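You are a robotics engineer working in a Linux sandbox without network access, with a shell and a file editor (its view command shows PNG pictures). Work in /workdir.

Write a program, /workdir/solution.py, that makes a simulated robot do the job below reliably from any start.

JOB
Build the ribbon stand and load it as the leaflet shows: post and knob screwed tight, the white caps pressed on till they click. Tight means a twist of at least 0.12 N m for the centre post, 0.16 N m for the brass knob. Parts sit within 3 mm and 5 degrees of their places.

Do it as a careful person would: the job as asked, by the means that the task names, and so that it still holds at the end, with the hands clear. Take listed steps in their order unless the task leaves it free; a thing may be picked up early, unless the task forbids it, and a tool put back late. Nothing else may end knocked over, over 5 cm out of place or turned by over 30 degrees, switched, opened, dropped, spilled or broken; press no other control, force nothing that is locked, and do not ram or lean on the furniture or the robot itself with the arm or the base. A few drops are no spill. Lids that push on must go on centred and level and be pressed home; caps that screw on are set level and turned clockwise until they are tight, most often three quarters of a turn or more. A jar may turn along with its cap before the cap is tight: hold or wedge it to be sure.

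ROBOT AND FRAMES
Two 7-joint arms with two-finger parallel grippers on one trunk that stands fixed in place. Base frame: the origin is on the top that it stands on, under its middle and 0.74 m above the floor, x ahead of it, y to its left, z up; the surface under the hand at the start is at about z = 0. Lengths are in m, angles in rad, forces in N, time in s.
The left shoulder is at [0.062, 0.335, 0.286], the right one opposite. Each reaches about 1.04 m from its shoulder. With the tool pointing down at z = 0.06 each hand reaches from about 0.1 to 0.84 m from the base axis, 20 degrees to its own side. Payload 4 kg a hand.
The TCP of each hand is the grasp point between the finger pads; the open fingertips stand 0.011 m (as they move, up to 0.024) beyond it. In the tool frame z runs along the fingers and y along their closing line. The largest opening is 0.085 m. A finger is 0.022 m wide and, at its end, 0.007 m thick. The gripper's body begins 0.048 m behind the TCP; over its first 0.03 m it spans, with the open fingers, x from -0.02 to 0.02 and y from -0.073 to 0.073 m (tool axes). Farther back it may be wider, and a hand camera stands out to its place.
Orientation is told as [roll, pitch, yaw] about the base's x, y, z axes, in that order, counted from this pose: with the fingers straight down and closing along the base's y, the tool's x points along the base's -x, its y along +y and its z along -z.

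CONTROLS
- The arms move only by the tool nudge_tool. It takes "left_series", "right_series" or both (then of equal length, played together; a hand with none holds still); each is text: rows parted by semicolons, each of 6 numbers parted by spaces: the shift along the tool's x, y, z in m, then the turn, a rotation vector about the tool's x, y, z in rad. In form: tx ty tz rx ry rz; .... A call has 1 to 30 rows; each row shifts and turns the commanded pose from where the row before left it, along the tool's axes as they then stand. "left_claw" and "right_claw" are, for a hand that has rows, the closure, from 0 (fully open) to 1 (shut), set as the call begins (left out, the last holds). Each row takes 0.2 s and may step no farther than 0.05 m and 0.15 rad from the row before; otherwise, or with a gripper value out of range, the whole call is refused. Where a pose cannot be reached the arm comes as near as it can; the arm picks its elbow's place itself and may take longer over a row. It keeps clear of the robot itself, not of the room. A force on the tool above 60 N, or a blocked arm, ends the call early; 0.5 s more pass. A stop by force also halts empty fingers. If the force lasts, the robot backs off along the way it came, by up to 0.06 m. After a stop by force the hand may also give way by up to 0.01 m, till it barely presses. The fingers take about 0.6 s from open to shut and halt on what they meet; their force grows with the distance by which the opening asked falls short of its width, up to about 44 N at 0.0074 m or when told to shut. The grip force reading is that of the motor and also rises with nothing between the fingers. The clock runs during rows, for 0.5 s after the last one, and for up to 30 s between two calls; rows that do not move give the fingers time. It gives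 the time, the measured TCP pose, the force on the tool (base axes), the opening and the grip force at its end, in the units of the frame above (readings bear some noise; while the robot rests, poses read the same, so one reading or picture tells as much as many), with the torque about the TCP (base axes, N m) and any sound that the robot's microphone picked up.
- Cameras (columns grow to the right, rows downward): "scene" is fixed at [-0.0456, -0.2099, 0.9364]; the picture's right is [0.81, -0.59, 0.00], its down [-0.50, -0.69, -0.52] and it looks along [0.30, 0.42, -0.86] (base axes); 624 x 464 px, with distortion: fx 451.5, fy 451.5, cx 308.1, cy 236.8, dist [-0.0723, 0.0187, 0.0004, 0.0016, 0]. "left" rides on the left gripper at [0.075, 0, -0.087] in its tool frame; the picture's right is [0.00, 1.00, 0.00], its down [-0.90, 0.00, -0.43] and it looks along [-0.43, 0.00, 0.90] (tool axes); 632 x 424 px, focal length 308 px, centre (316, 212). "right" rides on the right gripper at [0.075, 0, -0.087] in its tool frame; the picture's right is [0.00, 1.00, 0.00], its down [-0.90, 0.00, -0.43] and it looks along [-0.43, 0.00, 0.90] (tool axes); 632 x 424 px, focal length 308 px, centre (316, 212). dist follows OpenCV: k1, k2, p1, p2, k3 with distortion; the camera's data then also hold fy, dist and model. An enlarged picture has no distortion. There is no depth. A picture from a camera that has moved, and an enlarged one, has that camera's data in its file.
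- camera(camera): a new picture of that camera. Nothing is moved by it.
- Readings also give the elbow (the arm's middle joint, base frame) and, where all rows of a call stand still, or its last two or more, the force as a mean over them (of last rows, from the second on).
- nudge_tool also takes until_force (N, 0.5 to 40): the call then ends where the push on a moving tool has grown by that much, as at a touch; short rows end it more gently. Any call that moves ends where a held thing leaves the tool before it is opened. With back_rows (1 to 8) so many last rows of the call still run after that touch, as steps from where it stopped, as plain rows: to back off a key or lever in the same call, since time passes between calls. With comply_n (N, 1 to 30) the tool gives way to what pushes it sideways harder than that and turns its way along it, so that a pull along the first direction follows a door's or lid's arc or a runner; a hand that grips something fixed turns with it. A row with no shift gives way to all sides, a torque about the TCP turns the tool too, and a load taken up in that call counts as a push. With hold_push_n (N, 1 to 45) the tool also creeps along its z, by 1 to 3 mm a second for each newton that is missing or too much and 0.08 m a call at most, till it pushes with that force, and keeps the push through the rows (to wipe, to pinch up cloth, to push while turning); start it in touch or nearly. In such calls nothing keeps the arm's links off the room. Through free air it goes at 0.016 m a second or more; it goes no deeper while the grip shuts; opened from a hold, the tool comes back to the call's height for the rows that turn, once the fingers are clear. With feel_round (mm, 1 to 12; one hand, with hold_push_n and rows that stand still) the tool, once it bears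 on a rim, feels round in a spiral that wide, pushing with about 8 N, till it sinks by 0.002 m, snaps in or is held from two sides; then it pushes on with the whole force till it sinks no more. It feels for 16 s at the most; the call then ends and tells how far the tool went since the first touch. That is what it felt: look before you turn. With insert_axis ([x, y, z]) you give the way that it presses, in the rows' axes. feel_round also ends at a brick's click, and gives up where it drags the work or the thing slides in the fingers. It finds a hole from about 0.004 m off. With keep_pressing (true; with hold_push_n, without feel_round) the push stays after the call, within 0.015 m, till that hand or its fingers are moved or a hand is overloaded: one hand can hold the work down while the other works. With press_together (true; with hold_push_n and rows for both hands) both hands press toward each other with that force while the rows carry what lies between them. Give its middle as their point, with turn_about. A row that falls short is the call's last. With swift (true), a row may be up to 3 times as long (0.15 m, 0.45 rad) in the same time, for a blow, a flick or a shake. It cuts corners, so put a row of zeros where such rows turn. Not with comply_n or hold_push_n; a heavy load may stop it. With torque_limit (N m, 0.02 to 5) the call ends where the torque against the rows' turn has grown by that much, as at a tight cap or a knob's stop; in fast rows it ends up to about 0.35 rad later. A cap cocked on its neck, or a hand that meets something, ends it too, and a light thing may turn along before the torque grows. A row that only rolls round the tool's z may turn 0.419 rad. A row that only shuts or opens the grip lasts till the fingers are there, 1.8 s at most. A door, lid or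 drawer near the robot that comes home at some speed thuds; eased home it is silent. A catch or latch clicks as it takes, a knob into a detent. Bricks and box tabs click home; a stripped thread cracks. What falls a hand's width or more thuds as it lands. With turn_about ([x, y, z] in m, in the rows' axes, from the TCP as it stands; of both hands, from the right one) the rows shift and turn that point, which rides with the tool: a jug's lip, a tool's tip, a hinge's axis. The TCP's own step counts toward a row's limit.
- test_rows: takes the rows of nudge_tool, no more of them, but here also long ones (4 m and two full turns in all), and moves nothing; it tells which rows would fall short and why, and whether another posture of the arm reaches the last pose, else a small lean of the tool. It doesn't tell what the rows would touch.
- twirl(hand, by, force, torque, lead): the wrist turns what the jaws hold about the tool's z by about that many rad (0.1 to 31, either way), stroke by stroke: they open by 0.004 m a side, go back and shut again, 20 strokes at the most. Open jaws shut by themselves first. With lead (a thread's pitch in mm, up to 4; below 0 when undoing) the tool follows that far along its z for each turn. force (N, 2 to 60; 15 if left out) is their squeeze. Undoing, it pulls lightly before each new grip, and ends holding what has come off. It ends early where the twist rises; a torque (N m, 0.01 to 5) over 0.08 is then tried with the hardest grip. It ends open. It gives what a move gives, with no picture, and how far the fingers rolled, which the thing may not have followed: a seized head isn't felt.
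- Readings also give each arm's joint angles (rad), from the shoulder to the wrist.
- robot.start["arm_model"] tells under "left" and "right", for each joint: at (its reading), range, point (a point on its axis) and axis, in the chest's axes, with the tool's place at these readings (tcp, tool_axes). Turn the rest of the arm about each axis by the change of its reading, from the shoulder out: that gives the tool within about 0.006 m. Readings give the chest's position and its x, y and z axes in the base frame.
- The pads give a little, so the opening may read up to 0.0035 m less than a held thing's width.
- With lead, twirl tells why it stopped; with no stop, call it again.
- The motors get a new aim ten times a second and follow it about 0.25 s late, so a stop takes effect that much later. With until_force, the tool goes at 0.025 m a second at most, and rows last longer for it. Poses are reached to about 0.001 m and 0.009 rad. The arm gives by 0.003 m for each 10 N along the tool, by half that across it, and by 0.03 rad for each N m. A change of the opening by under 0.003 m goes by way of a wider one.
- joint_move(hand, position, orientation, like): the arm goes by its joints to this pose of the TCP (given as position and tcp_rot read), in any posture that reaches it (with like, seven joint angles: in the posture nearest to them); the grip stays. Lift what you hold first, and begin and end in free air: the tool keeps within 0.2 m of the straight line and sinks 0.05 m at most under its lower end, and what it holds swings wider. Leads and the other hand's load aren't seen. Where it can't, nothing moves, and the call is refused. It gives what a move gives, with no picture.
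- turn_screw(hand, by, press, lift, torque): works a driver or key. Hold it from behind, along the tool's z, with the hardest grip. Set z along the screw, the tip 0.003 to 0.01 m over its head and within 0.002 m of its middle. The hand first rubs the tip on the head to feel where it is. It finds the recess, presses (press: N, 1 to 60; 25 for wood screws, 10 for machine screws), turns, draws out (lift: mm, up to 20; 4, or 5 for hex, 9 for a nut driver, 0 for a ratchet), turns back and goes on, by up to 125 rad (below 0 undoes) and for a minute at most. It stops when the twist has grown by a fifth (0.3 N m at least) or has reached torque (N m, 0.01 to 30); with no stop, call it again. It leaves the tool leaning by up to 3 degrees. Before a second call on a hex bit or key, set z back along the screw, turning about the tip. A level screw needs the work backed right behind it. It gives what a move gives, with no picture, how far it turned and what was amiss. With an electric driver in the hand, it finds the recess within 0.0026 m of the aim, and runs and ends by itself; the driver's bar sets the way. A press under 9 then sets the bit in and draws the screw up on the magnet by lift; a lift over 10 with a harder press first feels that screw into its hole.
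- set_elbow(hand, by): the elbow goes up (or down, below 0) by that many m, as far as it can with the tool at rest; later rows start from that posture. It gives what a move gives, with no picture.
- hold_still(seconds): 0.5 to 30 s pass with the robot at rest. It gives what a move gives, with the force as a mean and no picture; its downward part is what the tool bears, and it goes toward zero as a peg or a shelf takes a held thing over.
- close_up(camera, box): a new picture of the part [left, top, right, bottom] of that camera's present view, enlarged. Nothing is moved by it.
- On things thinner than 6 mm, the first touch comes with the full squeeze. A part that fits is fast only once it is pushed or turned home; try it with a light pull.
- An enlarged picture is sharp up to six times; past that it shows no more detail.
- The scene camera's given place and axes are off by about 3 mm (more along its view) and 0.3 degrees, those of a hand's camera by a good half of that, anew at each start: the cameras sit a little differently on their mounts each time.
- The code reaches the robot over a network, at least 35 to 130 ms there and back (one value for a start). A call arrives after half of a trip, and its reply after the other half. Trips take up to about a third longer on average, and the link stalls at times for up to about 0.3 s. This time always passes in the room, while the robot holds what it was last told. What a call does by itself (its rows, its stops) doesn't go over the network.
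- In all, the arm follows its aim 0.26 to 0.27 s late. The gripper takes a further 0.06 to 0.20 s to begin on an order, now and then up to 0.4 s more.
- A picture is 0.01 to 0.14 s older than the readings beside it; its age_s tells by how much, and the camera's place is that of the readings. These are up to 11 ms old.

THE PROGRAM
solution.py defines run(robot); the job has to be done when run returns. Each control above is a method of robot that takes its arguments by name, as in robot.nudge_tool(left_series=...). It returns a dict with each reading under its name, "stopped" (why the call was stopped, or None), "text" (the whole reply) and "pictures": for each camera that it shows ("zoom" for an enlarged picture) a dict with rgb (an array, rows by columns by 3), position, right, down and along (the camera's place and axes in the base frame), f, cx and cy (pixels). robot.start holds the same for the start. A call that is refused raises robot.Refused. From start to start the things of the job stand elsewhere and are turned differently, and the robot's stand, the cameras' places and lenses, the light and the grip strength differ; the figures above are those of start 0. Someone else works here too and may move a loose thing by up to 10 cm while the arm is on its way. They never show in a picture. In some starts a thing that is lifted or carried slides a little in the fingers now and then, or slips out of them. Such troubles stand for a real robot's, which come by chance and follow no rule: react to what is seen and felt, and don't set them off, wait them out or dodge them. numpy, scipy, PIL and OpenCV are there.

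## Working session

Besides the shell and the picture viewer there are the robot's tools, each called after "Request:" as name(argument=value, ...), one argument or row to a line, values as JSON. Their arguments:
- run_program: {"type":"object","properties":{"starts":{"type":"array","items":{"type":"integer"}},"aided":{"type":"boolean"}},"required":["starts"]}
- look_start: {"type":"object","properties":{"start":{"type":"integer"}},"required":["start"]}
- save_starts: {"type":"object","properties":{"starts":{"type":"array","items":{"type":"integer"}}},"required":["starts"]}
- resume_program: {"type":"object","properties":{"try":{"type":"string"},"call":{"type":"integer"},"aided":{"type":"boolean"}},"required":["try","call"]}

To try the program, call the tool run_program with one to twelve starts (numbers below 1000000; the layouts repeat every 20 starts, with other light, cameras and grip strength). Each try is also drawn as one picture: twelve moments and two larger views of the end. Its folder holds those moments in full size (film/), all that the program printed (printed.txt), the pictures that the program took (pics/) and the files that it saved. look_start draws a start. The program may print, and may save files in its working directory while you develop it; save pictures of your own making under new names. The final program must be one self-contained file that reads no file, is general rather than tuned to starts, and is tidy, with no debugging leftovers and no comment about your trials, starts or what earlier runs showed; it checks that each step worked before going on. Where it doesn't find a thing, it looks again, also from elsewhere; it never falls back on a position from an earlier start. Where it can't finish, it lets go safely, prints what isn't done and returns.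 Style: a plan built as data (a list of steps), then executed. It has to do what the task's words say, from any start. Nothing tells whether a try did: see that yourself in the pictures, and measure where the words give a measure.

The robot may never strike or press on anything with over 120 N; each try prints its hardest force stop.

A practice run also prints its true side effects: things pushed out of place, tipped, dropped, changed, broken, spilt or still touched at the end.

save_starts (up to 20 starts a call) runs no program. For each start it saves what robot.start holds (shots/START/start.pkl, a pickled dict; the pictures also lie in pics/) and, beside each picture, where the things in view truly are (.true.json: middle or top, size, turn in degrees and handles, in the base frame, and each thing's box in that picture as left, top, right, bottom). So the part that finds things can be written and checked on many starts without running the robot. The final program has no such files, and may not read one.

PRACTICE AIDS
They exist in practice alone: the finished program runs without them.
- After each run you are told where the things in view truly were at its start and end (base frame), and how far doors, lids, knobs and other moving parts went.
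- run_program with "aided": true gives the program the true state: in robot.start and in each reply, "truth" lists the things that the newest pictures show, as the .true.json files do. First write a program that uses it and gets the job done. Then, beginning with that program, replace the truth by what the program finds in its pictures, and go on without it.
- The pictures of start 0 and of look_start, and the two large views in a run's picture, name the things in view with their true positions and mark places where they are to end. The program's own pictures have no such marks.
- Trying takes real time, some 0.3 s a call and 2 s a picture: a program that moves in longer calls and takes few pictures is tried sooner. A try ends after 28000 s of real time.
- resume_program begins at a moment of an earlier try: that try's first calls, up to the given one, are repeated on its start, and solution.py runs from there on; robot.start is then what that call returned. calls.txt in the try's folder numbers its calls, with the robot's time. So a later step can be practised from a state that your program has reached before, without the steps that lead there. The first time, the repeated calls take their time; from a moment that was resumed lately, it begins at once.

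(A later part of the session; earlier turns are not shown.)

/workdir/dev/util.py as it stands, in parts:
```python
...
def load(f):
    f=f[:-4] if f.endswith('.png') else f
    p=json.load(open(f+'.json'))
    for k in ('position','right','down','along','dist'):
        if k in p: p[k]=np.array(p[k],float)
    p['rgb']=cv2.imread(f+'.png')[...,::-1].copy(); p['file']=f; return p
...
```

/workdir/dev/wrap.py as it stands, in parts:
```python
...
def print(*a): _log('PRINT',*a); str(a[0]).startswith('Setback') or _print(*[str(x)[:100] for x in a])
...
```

Request:
run_program(
  starts=[0,2,3,8,9,19],
  aided=true,
)

```text
start 0: the program ran to its end; ended at 1395 s after 792 calls; force stops 0; side effects: none; picture: runs/021_start0/film.png
truly, at the start (base frame, m): stand peg middle [0.42, 0.57, 0.076], turned -90.0 degrees; stand peg middle [0.42, 0.52, 0.076], turned -90.0 degrees; stand peg middle [0.42, 0.47, 0.076], turned -90.0 degrees; ribbon spool middle [0.342, 0.0, 0.02], turned 41.0 degrees; ribbon spool middle [0.413, -0.188, 0.013], turned 110.0 degrees; ribbon spool middle [0.113, 0.113, 0.013], turned -123.0 degrees; tape roll middle [0.351, -0.081, 0.02], turned -26.0 degrees; tape roll middle [0.198, 0.007, 0.02], turned 32.0 degrees; tape roll middle [0.546, -0.036, 0.013], turned 14.0 degrees; twine bobbin middle [0.34, 0.083, 0.02], turned 11.0 degrees; twine bobbin middle [0.428, -0.015, 0.02], turned 34.0 degrees; twine bobbin middle [0.436, 0.096, 0.02], turned -146.0 degrees; top plate middle [0.289, 0.532, 0.027], turned -80.0 degrees; centre post middle [0.42, 0.415, 0.066], turned -90.0 degrees; peg cap middle [0.504, 0.555, 0.01], turned 176.0 degrees; peg cap middle [0.353, 0.419, 0.017], turned -42.0 degrees
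truly, at the end (base frame, m): stand peg middle [0.372, 0.25, 0.076], turned -78.0 degrees; stand peg middle [0.287, 0.299, 0.076], turned -91.0 degrees; stand peg middle [0.287, 0.202, 0.076], turned -122.0 degrees; ribbon spool middle [0.373, 0.251, 0.046], turned 41.0 degrees; ribbon spool middle [0.371, 0.25, 0.072], turned 49.0 degrees; ribbon spool middle [0.113, 0.113, 0.013], turned -123.0 degrees; tape roll middle [0.288, 0.299, 0.046], turned -26.0 degrees; tape roll middle [0.287, 0.298, 0.072], turned -12.0 degrees; tape roll middle [0.546, -0.036, 0.013], turned 14.0 degrees; twine bobbin middle [0.287, 0.202, 0.046], turned 12.0 degrees; twine bobbin middle [0.287, 0.203, 0.072], turned 31.0 degrees; twine bobbin middle [0.436, 0.096, 0.02], turned -146.0 degrees; top plate middle [0.289, 0.532, 0.027], turned -80.0 degrees; centre post middle [0.315, 0.25, 0.086], turned -84.0 degrees; peg cap middle [0.504, 0.555, 0.01], turned 176.0 degrees; peg cap middle [0.353, 0.419, 0.017], turned -42.0 degrees
Stopping, as the pink spool could not be mounted. Not mounted: pink spool, cream bobbin, teal tape,

start 2: the program ran to its end; ended at 550 s after 295 calls; force stops 0; side effects: none; picture: runs/021_start2/film.png
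truly, at the start (base frame, m): stand peg middle [0.42, 0.27, 0.076], turned -90.0 degrees; stand peg middle [0.42, 0.22, 0.076], turned -90.0 degrees; stand peg middle [0.42, 0.17, 0.076], turned -90.0 degrees; ribbon spool middle [0.349, -0.201, 0.02], turned -80.0 degrees; ribbon spool middle [0.54, -0.275, 0.013], turned -141.0 degrees; ribbon spool middle [0.213, -0.492, 0.013], turned -156.0 degrees; tape roll middle [0.278, -0.317, 0.02], turned -3.0 degrees; tape roll middle [0.405, -0.36, 0.02], turned -25.0 degrees; tape roll middle [0.427, -0.212, 0.02], turned -52.0 degrees; twine bobbin middle [0.309, -0.474, 0.013], turned -40.0 degrees; twine bobbin middle [0.205, -0.314, 0.02], turned -167.0 degrees; twine bobbin middle [0.133, -0.26, 0.013], turned 158.0 degrees; top plate middle [0.289, 0.232, 0.027], turned -80.0 degrees; centre post middle [0.42, 0.115, 0.066], turned -90.0 degrees; peg cap middle [0.2, 0.0, 0.017], turned -89.0 degrees; peg cap middle [0.208, 0.113, 0.017], turned 88.0 degrees
truly, at the end (base frame, m): stand peg middle [0.371, -0.05, 0.076], turned -45.0 degrees; stand peg middle [0.287, -0.002, 0.076], turned -75.0 degrees; stand peg middle [0.287, -0.099, 0.076], turned -89.0 degrees; ribbon spool middle [0.349, -0.201, 0.02], turned -80.0 degrees; ribbon spool middle [0.54, -0.275, 0.013], turned -141.0 degrees; ribbon spool middle [0.213, -0.492, 0.013], turned -156.0 degrees; tape roll middle [0.278, -0.317, 0.02], turned -3.0 degrees; tape roll middle [0.405, -0.36, 0.02], turned -25.0 degrees; tape roll middle [0.427, -0.212, 0.02], turned -52.0 degrees; twine bobbin middle [0.286, -0.099, 0.046], turned 171.0 degrees; twine bobbin middle [0.205, -0.314, 0.02], turned -167.0 degrees; twine bobbin middle [0.133, -0.26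, 0.013], turned 158.0 degrees; top plate middle [0.289, 0.232, 0.027], turned -80.0 degrees; centre post middle [0.315, -0.05, 0.086], turned -84.0 degrees; peg cap middle [0.2, 0.0, 0.017], turned -89.0 degrees; peg cap middle [0.208, 0.113, 0.017], turned 88.0 degrees
Stopping, as the green bobbin could not be mounted. Not mounted: green bobbin, blue tape, red spool,

start 3: the program ran to its end; ended at 1296 s after 765 calls; force stops 0; side effects: none; picture: runs/021_start3/film.png
truly, at the start (base frame, m): stand peg middle [0.42, 0.27, 0.076], turned -90.0 degrees; stand peg middle [0.42, 0.22, 0.076], turned -90.0 degrees; stand peg middle [0.42, 0.17, 0.076], turned -90.0 degrees; ribbon spool middle [0.254, -0.495, 0.013], turned -21.0 degrees; ribbon spool middle [0.405, -0.423, 0.02], turned -23.0 degrees; ribbon spool middle [0.431, -0.22, 0.02], turned -31.0 degrees; tape roll middle [0.137, -0.145, 0.013], turned 127.0 degrees; tape roll middle [0.178, -0.034, 0.017], turned -174.0 degrees; tape roll middle [0.316, -0.303, 0.02], turned -35.0 degrees; twine bobbin middle [0.437, -0.326, 0.02], turned -174.0 degrees; twine bobbin middle [0.345, -0.197, 0.02], turned -65.0 degrees; twine bobbin middle [0.588, -0.299, 0.013], turned 100.0 degrees; top plate middle [0.289, 0.232, 0.027], turned -80.0 degrees; centre post middle [0.42, 0.115, 0.066], turned -90.0 degrees; peg cap middle [0.318, 0.081, 0.017], turned 2.0 degrees; peg cap middle [0.53, 0.248, 0.01], turned -103.0 degrees
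truly, at the end (base frame, m): stand peg middle [0.371, -0.05, 0.076], turned -45.0 degrees; stand peg middle [0.287, -0.001, 0.076], turned -75.0 degrees; stand peg middle [0.287, -0.099, 0.076], turned -90.0 degrees; ribbon spool middle [0.371, -0.05, 0.046], turned 8.0 degrees; ribbon spool middle [0.37, -0.05, 0.072], turned -23.0 degrees; ribbon spool middle [0.431, -0.22, 0.02], turned -31.0 degrees; tape roll middle [0.287, -0.001, 0.046], turned 142.0 degrees; tape roll middle [0.286, -0.003, 0.072], turned 172.0 degrees; tape roll middle [0.316, -0.303, 0.02], turned -35.0 degrees; twine bobbin middle [0.287, -0.098, 0.046], turned -58.0 degrees; twine bobbin middle [0.287, -0.098, 0.072], turned -65.0 degrees; top plate middle [0.289, 0.232, 0.027], turned -80.0 degrees; centre post middle [0.315, -0.05, 0.086], turned -84.0 degrees; peg cap middle [0.318, 0.081, 0.017], turned 2.0 degrees; peg cap middle [0.53, 0.248, 0.01], turned -103.0 degrees; peg cap middle [0.368, 0.363, 0.01], turned -114.0 degrees
Stopping, as the pink spool could not be mounted. Not mounted: pink spool, cream bobbin, teal tape,

start 8: the program ran to its end; ended at 1816 s after 1000 calls; force stops 0; side effects: none; picture: runs/021_start8/film.png
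truly, at the start (base frame, m): stand peg middle [0.42, 0.47, 0.076], turned -90.0 degrees; stand peg middle [0.42, 0.42, 0.076], turned -90.0 degrees; stand peg middle [0.42, 0.37, 0.076], turned -90.0 degrees; ribbon spool middle [0.504, -0.222, 0.013], turned 106.0 degrees; ribbon spool middle [0.174, 0.004, 0.017], turned -61.0 degrees; ribbon spool middle [0.37, -0.269, 0.013], turned 99.0 degrees; tape roll middle [0.168, 0.218, 0.013], turned 91.0 degrees; tape roll middle [0.263, 0.006, 0.02], turned -44.0 degrees; twine bobbin middle [0.445, 0.1, 0.02], turned 12.0 degrees; twine bobbin middle [0.205, -0.079, 0.02], turned -117.0 degrees; twine bobbin middle [0.286, -0.109, 0.02], turned -20.0 degrees; top plate middle [0.289, 0.432, 0.027], turned -80.0 degrees; centre post middle [0.42, 0.315, 0.066], turned -90.0 degrees; peg cap middle [0.559, 0.502, 0.01], turned 64.0 degrees; peg cap middle [0.212, 0.33, 0.017], turned 30.0 degrees; peg cap middle [0.185, 0.094, 0.013], turned 151.0 degrees
truly, at the end (base frame, m): stand peg middle [0.371, 0.15, 0.076], turned -60.0 degrees; stand peg middle [0.287, 0.199, 0.076], turned -90.0 degrees; stand peg middle [0.287, 0.102, 0.076], turned -120.0 degrees; ribbon spool middle [0.37, 0.149, 0.046], turned 121.0 degrees; ribbon spool middle [0.372, 0.149, 0.072], turned -91.0 degrees; ribbon spool middle [0.37, -0.269, 0.013], turned 99.0 degrees; tape roll middle [0.287, 0.199, 0.046], turned 162.0 degrees; tape roll middle [0.287, 0.198, 0.072], turned 92.0 degrees; tape roll middle [0.263, 0.006, 0.02], turned -44.0 degrees; twine bobbin middle [0.287, 0.102, 0.046], turned -3.0 degrees; twine bobbin middle [0.287, 0.101, 0.072], turned -147.0 degrees; twine bobbin middle [0.286, -0.109, 0.02], turned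 -20.0 degrees; top plate middle [0.289, 0.432, 0.027], turned -80.0 degrees; centre post middle [0.315, 0.15, 0.086], turned -129.0 degrees; peg cap middle [0.559, 0.502, 0.01], turned 64.0 degrees; peg cap middle [0.212, 0.33, 0.017], turned 30.0 degrees
Stopping, as the pink spool could not be mounted. Not mounted: pink spool, cream bobbin, teal tape,

start 9: the program ran to its end; ended at 1705 s after 948 calls; force stops 0; side effects: none; picture: runs/021_start9/film.png
truly, at the start (base frame, m): stand peg middle [0.42, 0.47, 0.076], turned -90.0 degrees; stand peg middle [0.42, 0.42, 0.076], turned -90.0 degrees; stand peg middle [0.42, 0.37, 0.076], turned -90.0 degrees; ribbon spool middle [0.33, -0.092, 0.02], turned -90.0 degrees; ribbon spool middle [0.443, -0.177, 0.02], turned -139.0 degrees; ribbon spool middle [0.452, 0.171, 0.02], turned -90.0 degrees; tape roll middle [0.216, -0.018, 0.02], turned -99.0 degrees; tape roll middle [0.33, -0.008, 0.02], turned -90.0 degrees; tape roll middle [0.458, -0.273, 0.013], turned -150.0 degrees; twine bobbin middle [0.35, -0.173, 0.02], turned 13.0 degrees; twine bobbin middle [0.438, -0.038, 0.02], turned -46.0 degrees; top plate middle [0.289, 0.432, 0.027], turned -80.0 degrees; centre post middle [0.42, 0.315, 0.066], turned -90.0 degrees; peg cap middle [0.177, 0.066, 0.01], turned 87.0 degrees; peg cap middle [0.529, 0.39, 0.01], turned -54.0 degrees; peg cap middle [0.108, 0.243, 0.01], turned 168.0 degrees
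truly, at the end (base frame, m): stand peg middle [0.371, 0.15, 0.076], turned -90.0 degrees; stand peg middle [0.287, 0.199, 0.076], turned -180.0 degrees; stand peg middle [0.287, 0.101, 0.076], turned -150.0 degrees; ribbon spool middle [0.371, 0.15, 0.046], turned -88.0 degrees; ribbon spool middle [0.371, 0.15, 0.072], turned -169.0 degrees; tape roll middle [0.287, 0.198, 0.046], turned -9.0 degrees; tape roll middle [0.288, 0.199, 0.072], turned -150.0 degrees; tape roll middle [0.458, -0.273, 0.013], turned -150.0 degrees; twine bobbin middle [0.287, 0.102, 0.046], turned -11.0 degrees; twine bobbin middle [0.288, 0.102, 0.072], turned 29.0 degrees; twine bobbin middle [0.438, -0.038, 0.02], turned -46.0 degrees; top plate middle [0.289, 0.432, 0.027], turned -80.0 degrees; centre post middle [0.315, 0.15, 0.086], turned -86.0 degrees; peg cap middle [0.177, 0.066, 0.01], turned 87.0 degrees; peg cap middle [0.529, 0.39, 0.01], turned -54.0 degrees; peg cap middle [0.108, 0.243, 0.01], turned 168.0 degrees
Stopping, as the pink spool could not be mounted. Not mounted: pink spool, cream bobbin, teal tape,

start 19: the program ran to its end; ended at 1550 s after 849 calls; force stops 0; side effects: none; picture: runs/021_start19/film.png
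truly, at the start (base frame, m): stand peg middle [0.42, 0.57, 0.076], turned -90.0 degrees; stand peg middle [0.42, 0.52, 0.076], turned -90.0 degrees; stand peg middle [0.42, 0.47, 0.076], turned -90.0 degrees; ribbon spool middle [0.175, 0.072, 0.017], turned -164.0 degrees; ribbon spool middle [0.416, -0.076, 0.02], turned -90.0 degrees; ribbon spool middle [0.242, -0.1, 0.02], turned -38.0 degrees; tape roll middle [0.343, 0.082, 0.02], turned 26.0 degrees; tape roll middle [0.171, 0.322, 0.016], turned 1.0 degrees; tape roll middle [0.474, -0.18, 0.013], turned 140.0 degrees; twine bobbin middle [0.457, 0.046, 0.02], turned 58.0 degrees; twine bobbin middle [0.33, -0.093, 0.02], turned 139.0 degrees; twine bobbin middle [0.507, -0.09, 0.013], turned 98.0 degrees; top plate middle [0.289, 0.532, 0.027], turned -80.0 degrees; centre post middle [0.42, 0.415, 0.066], turned -90.0 degrees; peg cap middle [0.515, 0.345, 0.01], turned 42.0 degrees; peg cap middle [0.498, 0.276, 0.01], turned 178.0 degrees
truly, at the end (base frame, m): stand peg middle [0.371, 0.25, 0.076], turned -91.0 degrees; stand peg middle [0.287, 0.299, 0.076], turned -165.0 degrees; stand peg middle [0.287, 0.202, 0.076], turned -147.0 degrees; ribbon spool middle [0.372, 0.249, 0.046], turned -165.0 degrees; ribbon spool middle [0.371, 0.249, 0.072], turned -90.0 degrees; ribbon spool middle [0.242, -0.1, 0.02], turned -38.0 degrees; tape roll middle [0.286, 0.299, 0.046], turned 161.0 degrees; tape roll middle [0.286, 0.298, 0.072], turned 44.0 degrees; tape roll middle [0.474, -0.18, 0.013], turned 140.0 degrees; twine bobbin middle [0.287, 0.202, 0.046], turned 59.0 degrees; twine bobbin middle [0.286, 0.201, 0.072], turned 79.0 degrees; twine bobbin middle [0.507, -0.09, 0.013], turned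 98.0 degrees; top plate middle [0.289, 0.532, 0.027], turned -80.0 degrees; centre post middle [0.315, 0.25, 0.086], turned -84.0 degrees; peg cap middle [0.137, 0.536, 0.01], turned -28.0 degrees; peg cap middle [0.515, 0.345, 0.01], turned 42.0 degrees
Stopping, as the pink spool could not be mounted. Not mounted: pink spool, cream bobbin, teal tape,
```

```bash
cd /workdir; for d in runs/021_*; do echo "## $d"; grep -E "PRINT|STOPPED|END|Error" $d/log.txt | cut -c1-140; done
```

```text
## runs/021_start0
 102  288.7 STOPPED twirl the twist at the wrist rose to the torque asked for
 357  629.1 PRINT Setback: the orange bobbin is no longer where it was seen.
 447  750.7 PRINT Setback: there is no free way for the hand.
 491  816.5 PRINT Setback: the pink spool is not seen in its place.
 552  923.3 PRINT Setback: the robot refused a move (it found no way there; nothing moved).
 611 1038.2 PRINT Setback: the robot refused a move (it found no way there; nothing moved).
 670 1153.1 PRINT Setback: the robot refused a move (it found no way there; nothing moved).
 730 1270.0 PRINT Setback: the robot refused a move (it found no way there; nothing moved).
 789 1386.1 PRINT Setback: the robot refused a move (it found no way there; nothing moved).
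 789 1386.1 PRINT Stopping, as the pink spool could not be mounted. Not mounted: pink spool, cream bobbin, teal tape, purple spool, brown pl
 792 1395.1 END cpu 59 real 2086 mem 249
## runs/021_start19
 102  282.3 STOPPED twirl the twist at the wrist rose to the torque asked for
 450  784.0 PRINT Setback: the pink spool is not seen in its place.
 548  951.8 PRINT Setback: the pink spool was not found.
 613 1085.5 PRINT Setback: the robot refused a move (it found no way there; nothing moved).
 671 1199.5 PRINT Setback: the robot refused a move (it found no way there; nothing moved).
 730 1316.1 PRINT Setback: the robot refused a move (it found no way there; nothing moved).
 788 1429.4 PRINT Setback: the robot refused a move (it found no way there; nothing moved).
 846 1540.6 PRINT Setback: the robot refused a move (it found no way there; nothing moved).
 846 1540.6 PRINT Stopping, as the pink spool could not be mounted. Not mounted: pink spool, cream bobbin, teal tape, purple spool, brown pl
 849 1549.8 END cpu 71 real 2139 mem 249
## runs/021_start2
  98  287.3 STOPPED twirl the twist at the wrist rose to the torque asked for
 274  515.8 PRINT Setback: the hand fell short of its aim.
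 277  519.8 PRINT Setback: the hand fell short of its aim.
 280  524.0 PRINT Setback: the hand fell short of its aim.
 283  528.5 PRINT Setback: the hand fell short of its aim.
 286  533.0 PRINT Setback: the hand fell short of its aim.
 289  537.4 PRINT Setback: the hand fell short of its aim.
 292  541.9 PRINT Setback: the hand fell short of its aim.
 292  541.9 PRINT Stopping, as the green bobbin could not be mounted. Not mounted: green bobbin, blue tape, red spool, orange bobbin, yellow
 295  549.6 END cpu 22 real 825 mem 250
## runs/021_start3
 101  290.9 STOPPED twirl the twist at the wrist rose to the torque asked for
 472  806.5 PRINT Setback: the pink spool is not seen in its place.
 560  954.6 PRINT Setback: the pink spool was not found.
 606 1032.1 PRINT Setback: the robot refused a move (it found no way there; nothing moved).
 651 1106.6 PRINT Setback: the hands cannot get at the pink spool.
 759 1279.7 PRINT Setback: the pink spool was not found.
 761 1282.7 PRINT Setback: the pink spool was not found.
 763 1288.0 PRINT Setback: the pink spool was not found.
 763 1288.0 PRINT Stopping, as the pink spool could not be mounted. Not mounted: pink spool, cream bobbin, teal tape, purple spool, brown pl
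 765 1296.2 END cpu 71 real 2049 mem 250
## runs/021_start8
 109  316.2 STOPPED twirl the twist at the wrist rose to the torque asked for
 308  601.2 PRINT Setback: there is no free way for the hand.
 467  840.3 PRINT Setback: the pink spool is not seen in its place.
 557 1006.6 PRINT Setback: the pink spool was not found.
 645 1166.5 PRINT Setback: the pink spool was not found.
 744 1344.8 PRINT Setback: the pink spool was not found.
 810 1468.7 PRINT Setback: the robot refused a move (it found no way there; nothing moved).
 896 1628.2 PRINT Setback: the pink spool was not found.
 997 1808.7 PRINT Setback: the pink spool was not found.
 997 1808.7 PRINT Stopping, as the pink spool could not be mounted. Not mounted: pink spool, cream bobbin, teal tape, purple spool, brown pl
1000 1815.6 END cpu 96 real 2491 mem 263
## runs/021_start9
  97  282.5 STOPPED twirl the twist at the wrist rose to the torque asked for
 296  590.9 PRINT Setback: the red spool is no longer where it was seen.
 451  811.4 PRINT Setback: the pink spool is not seen in its place.
 538  962.7 PRINT Setback: the pink spool was not found.
 598 1077.0 PRINT Setback: the robot refused a move (it found no way there; nothing moved).
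 676 1217.9 PRINT Setback: the pink spool was not found.
 761 1368.2 PRINT Setback: the pink spool was not found.
 812 1460.2 PRINT Setback: the hands cannot get at the pink spool.
 945 1700.3 PRINT Setback: the pink spool was not found.
 945 1700.3 PRINT Stopping, as the pink spool could not be mounted. Not mounted: pink spool, cream bobbin, teal tape, purple spool, brown pl
 948 1705.3 END cpu 88 real 2488 mem 250
```

```bash
cd /workdir && for d in runs/021_*; do echo "## $d"; awk '/===/{print $4,$5,$6,$7} /inspect ->/{print "    ",last} /fit/{last=$0}' $d/log.txt | cut -c1-170 | head -48 | grep -B1 -E "^\(" | grep -v "^--" | grep fit; done; sed -n '/=== (.slide_on., .green/,$p' runs/021_start2/log.txt | cut -c1-190 | head -60
```

```text
## runs/021_start0
       66  120.1   fit 12 inspect<g CAP [0.5034 0.5555 0.01  ] ax[ 0.038 -0.021  0.999] share 0.53 sup 0.086 d [-0.1 -0.   0.1] true-fit [ 0.6 -0.5  0. ]
      113  305.1   fit 20 inspect<g POST [0.315  0.2507 0.085 ] ax[ 0.    -0.001  1.   ] share 0.52 sup 0.153 d [ 0. -0.  0.] true-fit [ 0.  -0.7  1. ]
      145  349.1   fit 28 inspect<g PEG [0.2867 0.2024 0.076 ] ax[ 0.001 -0.     1.   ] share 0.43 sup 0.072 d [0. 0. 0.] true-fit [ 0.3 -0.4 -0. ]
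      185  398.5   fit 36 inspect<g PEG [0.2868 0.2994 0.0756] ax[0.001 0.    1.   ] share 0.39 sup 0.057 d [ 0.  0. -0.] true-fit [ 0.2 -0.4  0.4]
      225  448.8   fit 44 inspect<g PEG [0.3712 0.2509 0.0761] ax[ 0.001 -0.001  1.   ] share 0.40 sup 0.061 d [ 0. -0. -0.] true-fit [-0.2 -0.9 -0.1]
      265  500.6   fit 52 inspect<g BOBBIN [0.2868 0.2026 0.0452] ax[ 0.003 -0.002  1.   ] share 0.51 sup 0.210 d [-0. -0. -0.] true-fit [ 0.2 -0.6  0.8]
      306  557.5   fit 60 inspect<g TAPE [0.2874 0.2998 0.0451] ax[-0.002 -0.004  1.   ] share 0.59 sup 0.266 d [ 0. -0.  0.] true-fit [ 0.6 -0.8  0.9]
      348  616.4   fit 68 inspect<g SPOOL [0.3723 0.2515 0.045 ] ax[ 0.001 -0.003  1.   ] share 0.59 sup 0.550 d [ 0. -0. -0.] true-fit [ 0.7 -0.5  1. ]
      406  690.2   fit 81 inspect<g BOBBIN [0.2865 0.2039 0.0715] ax[ 0.002 -0.002  1.   ] share 0.55 sup 0.240 d [-0. -0. -0.] true-fit [0.5 0.1 0.5]
      441  741.0   fit 89 inspect<g TAPE [0.2864 0.2987 0.0711] ax[-0.01  -0.001  1.   ] share 0.59 sup 0.273 d [-0. -0. -0.] true-fit [ 0.6 -0.7  0.9]
## runs/021_start19
       70  128.3   fit 14 inspect<g CAP [0.1369 0.5359 0.0088] ax[-0.047  0.037  0.998] share 0.50 sup 0.074 d [ 0.  -0.  -0.1] true-fit [0.1 0.1 1.2]
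      114  306.9   fit 22 inspect<g POST [0.3142 0.2501 0.0854] ax[0.    0.001 1.   ] share 0.50 sup 0.146 d [-0. -0.  0.] true-fit [ 0.8 -0.1  0.6]
      146  348.8   fit 30 inspect<g PEG [0.2859 0.2016 0.076 ] ax[0.001 0.002 1.   ] share 0.46 sup 0.084 d [ 0. -0.  0.] true-fit [ 0.1  0.4 -0. ]
      182  397.0   fit 38 inspect<g PEG [0.2867 0.2989 0.076 ] ax[-0.001 -0.001  1.   ] share 0.39 sup 0.057 d [ 0.  0. -0.] true-fit [ 0.3  0.1 -0. ]
      213  441.6   fit 46 inspect<g PEG [0.3704 0.2503 0.0759] ax[-0.    -0.002  1.   ] share 0.39 sup 0.056 d [-0. -0.  0.] true-fit [ 0.6 -0.3  0.1]
      255  497.4   fit 54 inspect<g BOBBIN [0.2865 0.2022 0.046 ] ax[-0.001  0.     1.   ] share 0.47 sup 0.182 d [ 0. -0. -0.] true-fit [ 0.5 -0.2 -0. ]
      290  548.0   fit 62 inspect<g TAPE [0.2854 0.2993 0.0452] ax[ 0.002 -0.002  1.   ] share 0.54 sup 0.223 d [-0.   0.   0.1] true-fit [ 0.6 -0.3  0.8]
      337  625.4   fit 70 inspect<g SPOOL [0.3718 0.2493 0.0457] ax[ 0.003 -0.001  1.   ] share 0.56 sup 0.485 d [ 0. -0. -0.] true-fit [ 0.2 -0.3  0.3]
      375  677.5   fit 78 inspect<g BOBBIN [0.2855 0.2016 0.0716] ax[0.001 0.003 1.   ] share 0.50 sup 0.205 d [-0. -0. -0.] true-fit [ 0.5 -0.6  0.4]
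      412  731.4   fit 86 inspect<g TAPE [0.2861 0.298  0.0717] ax[-0.005  0.003  1.   ] share 0.57 sup 0.259 d [ 0.  0. -0.] true-fit [-0.1  0.   0.3]
## runs/021_start2
       72  134.2   fit 14 inspect<g CAP [ 0.1728 -0.0826  0.0086] ax[ 0.029 -0.041  0.999] share 0.58 sup 0.102 d [-0. -0. -0.] 
      107  297.6   fit 22 inspect<g POST [ 0.315  -0.0497  0.0851] ax[ 0.002 -0.001  1.   ] share 0.57 sup 0.180 d [ 0. -0.  0.] true-fit [ 0.  -0.3  0.9]
      141  340.8   fit 30 inspect<g PEG [ 0.2868 -0.0984  0.0762] ax[ 0.005 -0.001  1.   ] share 0.44 sup 0.077 d [ 0. -0. -0.] true-fit [ 0.2 -0.6 -0.2]
      181  390.7   fit 38 inspect<g PEG [ 0.2868 -0.0014  0.0761] ax[ 0.001 -0.001  1.   ] share 0.40 sup 0.061 d [0. 0. 0.] true-fit [ 0.2 -0.6 -0.1]
      235  453.8   fit 49 inspect<g PEG [ 0.3708 -0.05    0.076 ] ax[0.003 0.    1.   ] share 0.37 sup 0.049 d [ 0.  0. -0.] true-fit [ 0.2  0.  -0. ]
## runs/021_start3
       71  141.9   fit 14 inspect<g CAP [0.3676 0.362  0.0089] ax[-0.02   0.022  1.   ] share 0.56 sup 0.090 d [ 0. -0. -0.] 
      110  303.1   fit 22 inspect<g POST [ 0.3146 -0.0504  0.0847] ax[0.    0.001 1.   ] share 0.57 sup 0.179 d [-0.  0.  0.] true-fit [0.4 0.4 1.3]
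      161  367.4   fit 33 inspect<g PEG [ 0.2865 -0.0989  0.0761] ax[-0.003 -0.001  1.   ] share 0.45 sup 0.080 d [-0. -0. -0.] true-fit [ 0.5 -0.1 -0.1]
      198  415.4   fit 41 inspect<g PEG [ 0.2865 -0.0017  0.0756] ax[ 0.001 -0.001  1.   ] share 0.40 sup 0.062 d [ 0.  0. -0.] true-fit [0.5 0.7 0.4]
      233  463.8   fit 49 inspect<g PEG [ 0.3706 -0.0503  0.076 ] ax[-0.    -0.002  1.   ] share 0.38 sup 0.053 d [ 0. -0.  0.] true-fit [0.4 0.3 0. ]
      274  520.1   fit 57 inspect<g BOBBIN [ 0.2865 -0.098   0.0452] ax[ 0.001 -0.001  1.   ] share 0.52 sup 0.217 d [0. 0. 0.] true-fit [0.5 0.  0.8]
      315  583.8   fit 65 inspect<g TAPE [ 0.2866 -0.0017  0.0453] ax[ 0.001 -0.007  1.   ] share 0.61 sup 0.287 d [ 0.  0. -0.] true-fit [0.4 0.7 0.7]
      365  659.1   fit 73 inspect<g SPOOL [ 0.3702 -0.0502  0.0453] ax[ 0.003 -0.002  1.   ] share 0.63 sup 0.611 d [ 0.  0. -0.] true-fit [-0.2  0.2  0.7]
      401  707.2   fit 81 inspect<g BOBBIN [ 0.2868 -0.0977  0.0715] ax[ 0.003 -0.004  1.   ] share 0.59 sup 0.273 d [-0.  0.  0.] true-fit [ 0.2 -0.3  0.5]
      435  753.1   fit 89 inspect<g TAPE [ 0.2858 -0.0027  0.0709] ax[-0.003  0.003  1.   ] share 0.56 sup 0.250 d [-0. -0. -0.] true-fit [ 0.2 -0.3  1.1]
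## runs/021_start8
       76  152.2   fit 14 inspect<g CAP [0.1852 0.0949 0.0123] ax[-0.451  0.05   0.891] share 0.56 sup 0.095 d [-0.  -0.  -0.1] true-fit [-0.2 -0.9  0.7]
      118  327.6   fit 22 inspect<g POST [0.315  0.1507 0.0855] ax[-0.001  0.001  1.   ] share 0.55 sup 0.171 d [ 0. -0.  0.] true-fit [ 0.  -0.7  0.5]
      152  374.1   fit 30 inspect<g PEG [0.2872 0.1023 0.0761] ax[-0.001  0.002  1.   ] share 0.43 sup 0.072 d [-0. -0. -0.] true-fit [-0.2 -0.3 -0.1]
      195  430.6   fit 38 inspect<g PEG [0.2868 0.1991 0.0766] ax[0.001 0.003 1.   ] share 0.37 sup 0.048 d [ 0. -0.  0.] true-fit [ 0.2 -0.1 -0.6]
      229  478.2   fit 46 inspect<g PEG [0.3711 0.1502 0.0763] ax[-0.002  0.003  1.   ] share 0.41 sup 0.063 d [ 0. -0.  0.] true-fit [-0.1 -0.2 -0.3]
      264  527.3   fit 54 inspect<g BOBBIN [0.2872 0.1021 0.0459] ax[ 0.002 -0.008  1.   ] share 0.42 sup 0.137 d [ 0.  -0.  -0.1] true-fit [-0.2 -1.1  0.1]
      302  590.7   fit 62 inspect<g TAPE [0.2869 0.1996 0.0454] ax[ 0.    -0.008  1.   ] share 0.57 sup 0.261 d [-0. -0. -0.] true-fit [ 0.1 -0.6  0.6]
      355  673.6   fit 72 inspect<g SPOOL [0.3705 0.1496 0.0457] ax[-0.    -0.001  1.   ] share 0.64 sup 0.627 d [-0. -0.  0.] true-fit [-0.5 -0.6  0.3]
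      390  723.4   fit 80 inspect<g BOBBIN [0.2867 0.1018 0.0714] ax[-0.003 -0.004  1.   ] share 0.54 sup 0.233 d [ 0.  0. -0.] true-fit [ 0.3 -0.8  0.6]
      428  788.5   fit 88 inspect<g TAPE [0.2867 0.1988 0.0714] ax[-0.006 -0.001  1.   ] share 0.56 sup 0.245 d [-0.  0. -0.] true-fit [ 0.3 -0.8  0.6]
## runs/021_start9
       71  134.3   fit 14 inspect<g CAP [0.1766 0.0647 0.0043] ax[ 0.052 -0.183 -0.982] share 0.38 sup 0.037 d [0.2 0.1 0.1] true-fit [0.4 1.3 5.7]
      110  308.4   fit 22 inspect<g POST [0.3153 0.1495 0.0856] ax[ 0.002 -0.002  1.   ] share 0.51 sup 0.149 d [-0.  0.  0.] true-fit [-0.3  0.5  0.4]
      141  352.1   fit 30 inspect<g PEG [0.2867 0.1009 0.076 ] ax[0.    0.001 1.   ] share 0.44 sup 0.074 d [-0. -0.  0.] true-fit [ 0.3  0.1 -0. ]
      174  400.6   fit 38 inspect<g PEG [0.2872 0.1981 0.0763] ax[-0.001  0.002  1.   ] share 0.39 sup 0.055 d [0. 0. 0.] true-fit [-0.2  0.9 -0.3]
      207  448.0   fit 46 inspect<g PEG [0.3711 0.149  0.0765] ax[0.    0.004 1.   ] share 0.40 sup 0.058 d [0. 0. 0.] true-fit [-0.1  1.  -0.5]
      249  522.0   fit 54 inspect<g BOBBIN [0.2866 0.1013 0.0452] ax[0.    0.001 1.   ] share 0.49 sup 0.197 d [-0. -0.  0.] true-fit [0.4 0.7 0.8]
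      286  576.2   fit 62 inspect<g TAPE [0.2869 0.1975 0.0456] ax[ 0.001 -0.007  1.   ] share 0.55 sup 0.240 d [-0. -0.  0.] true-fit [0.1 0.5 0.4]
      344  659.9   fit 75 inspect<g SPOOL [0.3712 0.1496 0.0454] ax[ 0.    -0.004  1.   ] share 0.57 sup 0.507 d [0. 0. 0.] true-fit [-0.2  0.4  0.6]
      378  708.6   fit 83 inspect<g BOBBIN [0.2881 0.1015 0.0714] ax[-0.001 -0.003  1.   ] share 0.56 sup 0.253 d [-0.  0. -0.] true-fit [-0.1  0.5  0.6]
      414  756.7   fit 91 inspect<g TAPE [0.2881 0.1983 0.0712] ax[-0.008  0.005  1.   ] share 0.59 sup 0.274 d [-0. -0. -0.] true-fit [-0.1  0.7  0.8]
 235  453.8 === ('slide_on', 'green', 'bobbin', 'green', 0.106, 0.0, 0.0)  cpu 20 real 694
 236  457.7     travel l [ 0.3873 -0.3852  0.0767] h-1.65 l0.40 q3 -0.4 q7 0.5 err [1.6 2.2 0.1]
 239  460.2     travel l [ 0.3857 -0.3878  0.0757] h-1.65 l0.40 q3 -0.4 q7 0.5 err [ 0.  -0.4 -0.9]
 241  461.4   fit 50 inspect<g BOBBIN [ 0.3091 -0.4744  0.0128] ax[-0.001  0.001  1.   ] share 0.73 sup 0.392 d [ 0.5 -0.9 -0.3] true-fit [-0.1  0.4  0.2]
 241  461.4   fit 51 inspect<g BOBBIN [ 0.3091 -0.4744  0.0127] ax[0.    0.001 1.   ] share 0.73 sup 0.391 d [-0.  -0.  -0.1] true-fit [-0.1  0.4  0.3]
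 241  461.4    inspect -> [ 0.3091 -0.4744  0.0127] ax[0.    0.001 1.   ]
 241  461.4  grasp right cost 1.74 [ 0.3118 -0.4657  0.0308] h1.26 l-0.65 held [0.0036 0.     0.0199] slant -0.65 put None
 243  471.9     travel l [0.2725 0.5709 0.2818] h-0.00 l-0.01 q3 0.6 q7 0.9 err [0.7 1.  1.8]
 244  475.5     travel r [ 0.313  -0.4646  0.06  ] h1.27 l-0.65 q3 2.3 q7 -0.1 err [ 1.2  1.1 -1.3]
 246  477.1     settle err [-0.5  0.2  0.7] rot [-0. -4.  5.]
 248  478.2   fit 52 pick_up<fetch BOBBIN [ 0.3085 -0.4743  0.0127] ax[0.    0.001 1.   ] share 0.62 sup 0.121 d [-0.6  0.1  0. ] true-fit [0.5 0.3 0.3]
 249  480.3    lower [0.0242 5.     0.004 ] -> False [ 0.3101 -0.4671  0.0352] F[1.  0.1 0.9] foot None
 253  483.4     settle err [-0.8  0.6 -1.7] rot [-0. -4.  5.]
 254  485.1     fingers 0.000 -> 0.0422 35.2 N F[ 0.4 -0.6 -0.4] [ 0.3112 -0.4648  0.0289]
 256  491.0     travel r [ 0.2912 -0.1084  0.1887] h-1.35 l-0.64 q3 2.1 q7 -1.1 err [ 2.  -0.4  0.5]
 258  492.2   fit 53 check_base<engage BASE [ 0.3142 -0.0499  0.033 ] ax[0. 0. 1.] share 0.49 sup 0.332 d [-0.8  0.   0. ] 
 258  492.2  held was [0.002  0.     0.0188] ax[-0.604 -0.    -0.797] w 0.0422
 260  493.5   fit 54 check_grip<g BOBBIN [ 0.2888 -0.0991  0.1724] ax[0.001 0.004 1.   ] share 0.51 sup 0.065 d [-0.  -0.2 -0.1] true-fit [0.2 0.1 0.6]
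 260  493.5   fit 55 check_grip<g BOBBIN [ 0.2888 -0.0989  0.1724] ax[ 0.004 -0.005  1.   ] share 0.51 sup 0.066 d [ 0.4 -2.3 -1.5] true-fit [ 0.2 -0.1  0.6]
 260  493.5  held now [0.0022 0.0001 0.0187] ax[-0.603  0.003 -0.798]
 263  496.1     settle err [ 0.4  0.3 -1.6] rot [-4.  1.  0.]
 264  499.2    lower [0.036 3.    0.003] -> False [ 0.2881 -0.106   0.1338] F[ 0.3 -0.1 -0.3] foot [ 0.2858 -0.0968  0.1045]
 265  500.0     settle err [0.5 0.3 0.1] rot [-4.  1.  0.]
 266  503.0    lower [0.0345 3.     0.003 ] -> False [ 0.2886 -0.1061  0.0995] F[-0.3 -1.1 -0.2] foot [ 0.2863 -0.0969  0.0702]
 267  503.8     settle err [ 0.5  0.3 -0.6] rot [-4.  1.  0.]
 268  506.6    lower [0.0302 3.     0.003 ] -> False [ 0.289  -0.1065  0.0695] F[-0.2  0.3  0.2] foot [ 0.2867 -0.0973  0.0402]
 270  508.1     settle err [ 0.4 -0.   0.2] rot [-4.  1.  0.]
 271  510.1    lower [0.0102 3.    ] -> True [ 0.2879 -0.1084  0.062 ] F[ 0.4 -0.8  0.2] foot [ 0.2856 -0.0992  0.0327]
 272  511.6     fingers 0.054 -> 0.0538 0.1 N F[-0.1  0.1  0.4] [ 0.288  -0.1081  0.062 ]
 274  515.8 PRINT Setback: the hand fell short of its aim.
 277  519.8 PRINT Setback: the hand fell short of its aim.
 280  524.0 PRINT Setback: the hand fell short of its aim.
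 283  528.5 PRINT Setback: the hand fell short of its aim.
 286  533.0 PRINT Setback: the hand fell short of its aim.
 289  537.4 PRINT Setback: the hand fell short of its aim.
 292  541.9 PRINT Setback: the hand fell short of its aim.
 292  541.9 PRINT Stopping, as the green bobbin could not be mounted. Not mounted: green bobbin, blue tape, red spool, orange bobbin, yellow tape, pink spool, cream bobbin, teal tape, purple
 295  549.6     travel r [ 0.2778 -0.5703  0.2832] h-0.00 l-0.01 q3 0.9 q7 -0.6 err [ 6.3 -0.2  3.2]
 295  549.6 END cpu 22 real 825 mem 250
```

```bash
cd /workdir && ls runs/021_start2 runs/021_start2/pics | head -30; sed -n 240,280p runs/021_start2/calls.txt | cut -c1-260; python - <<'EOF'
import pickle
s=pickle.load(open('/workdir/shots/2/start.pkl','rb'))
for k in ('left','right'):
    print(k); 
    for kk,v in s['arm_model'][k].items(): print('  ',kk,v)
EOF
```

```text
runs/021_start2:
calls.txt
film
film.png
fits.pkl
log.txt
pics
printed.txt
solution.py
states.pkl

runs/021_start2/pics:
000_left.json
000_left.png
000_right.json
000_right.png
000_scene.json
000_scene.png
004_right.json
004_right.png
007_right.json
007_right.png
011_right.json
011_right.png
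014_right.json
014_right.png
020_left.json
020_left.png
023_left.json
023_left.png
240 461.4 s hold_still
241 461.4 s close_up
242 469.2 s nudge_tool
243 471.9 s nudge_tool
244 475.5 s nudge_tool
245 476.3 s nudge_tool
246 477.1 s nudge_tool
247 478.2 s hold_still
248 478.3 s close_up
249 480.3 s nudge_tool
250 481.1 s nudge_tool
251 481.8 s nudge_tool
252 482.6 s nudge_tool
253 483.4 s nudge_tool
254 485.1 s nudge_tool
255 485.8 s nudge_tool
256 491.0 s nudge_tool
257 492.2 s hold_still
258 492.3 s close_up
259 493.5 s hold_still
260 493.6 s close_up
261 494.5 s nudge_tool
262 495.3 s nudge_tool
263 496.1 s nudge_tool
264 499.2 s nudge_tool
265 500.0 s nudge_tool
266 503.0 s nudge_tool
267 503.8 s nudge_tool
268 506.6 s nudge_tool
269 507.3 s nudge_tool
270 508.1 s nudge_tool
271 510.1 s nudge_tool
272 511.6 s nudge_tool
273 512.3 s nudge_tool
274 515.8 s nudge_tool
275 517.4 s hold_still
276 518.3 s nudge_tool
277 519.8 s nudge_tool
278 521.4 s hold_still
279 522.3 s nudge_tool
280 524.0 s nudge_tool
left
   at [0.11205, 0.36373, -0.55833, 1.44478, 0.19286, 1.38789, 2.46598]
   range [[-3.05433, 3.05433], [-2.19911, 2.19911], [-3.05433, 3.05433], [0.03491, 2.53073], [-3.05433, 3.05433], [-2.04204, 2.04204], [-3.05433, 3.05433]]
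   point [[0.06, 0.33, -0.1283], [0.0606, 0.3353, 0.0], [0.1357, 0.3333, 0.1967], [0.2063, 0.3199, 0.3945], [0.3625, 0.1867, 0.3578], [0.4436, 0.1214, 0.3385], [0.4435, 0.1212, 0.171]]
   axis [[0.0, 0.0, -1.0], [0.1118, 0.9937, 0.0], [0.3535, -0.0398, 0.9346], [0.5869, 0.7874, -0.1885], [0.7671, -0.6152, -0.1819], [0.6257, 0.7801, 0.0], [0.0001, -0.0001, -1.0]]
   slides [False, False, False, False, False, False, False]
   tcp [0.4435, 0.1212, 0.029]
   tool_axes [[-1.0, 0.0004, -0.0001], [0.0004, 1.0, -0.0001], [0.0001, -0.0001, -1.0]]
right
   at [-0.28239, 0.27855, -0.85696, 1.55456, 0.21206, 1.40412, 2.55045]
   range [[-3.05433, 3.05433], [-2.19911, 2.19911], [-3.05433, 3.05433], [0.03491, 2.53073], [-3.05433, 3.05433], [-2.04204, 2.04204], [-3.05433, 3.05433]]
   point [[0.06, -0.33, -0.1283], [0.0585, -0.3352, 0.0], [0.1123, -0.3574, 0.2023], [0.1646, -0.3682, 0.4059], [0.3321, -0.2485, 0.373], [0.4188, -0.1901, 0.3555], [0.4189, -0.1898, 0.1881]]
   axis [[0.0, 0.0, 1.0], [0.2786, 0.9604, 0.0], [-0.2641, 0.0766, -0.9614], [-0.5155, 0.8313, 0.2079], [-0.8194, -0.5492, 0.1644], [-0.5568, 0.8307, 0.0003], [-0.0011, -0.0011, 1.0]]
   slides [False, False, False, False, False, False, False]
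   tcp [0.419, -0.1897, 0.046]
   tool_axes [[-1.0, 0.0007, -0.0011], [0.0007, 1.0, 0.0011], [0.0011, 0.0011, -1.0]]
```

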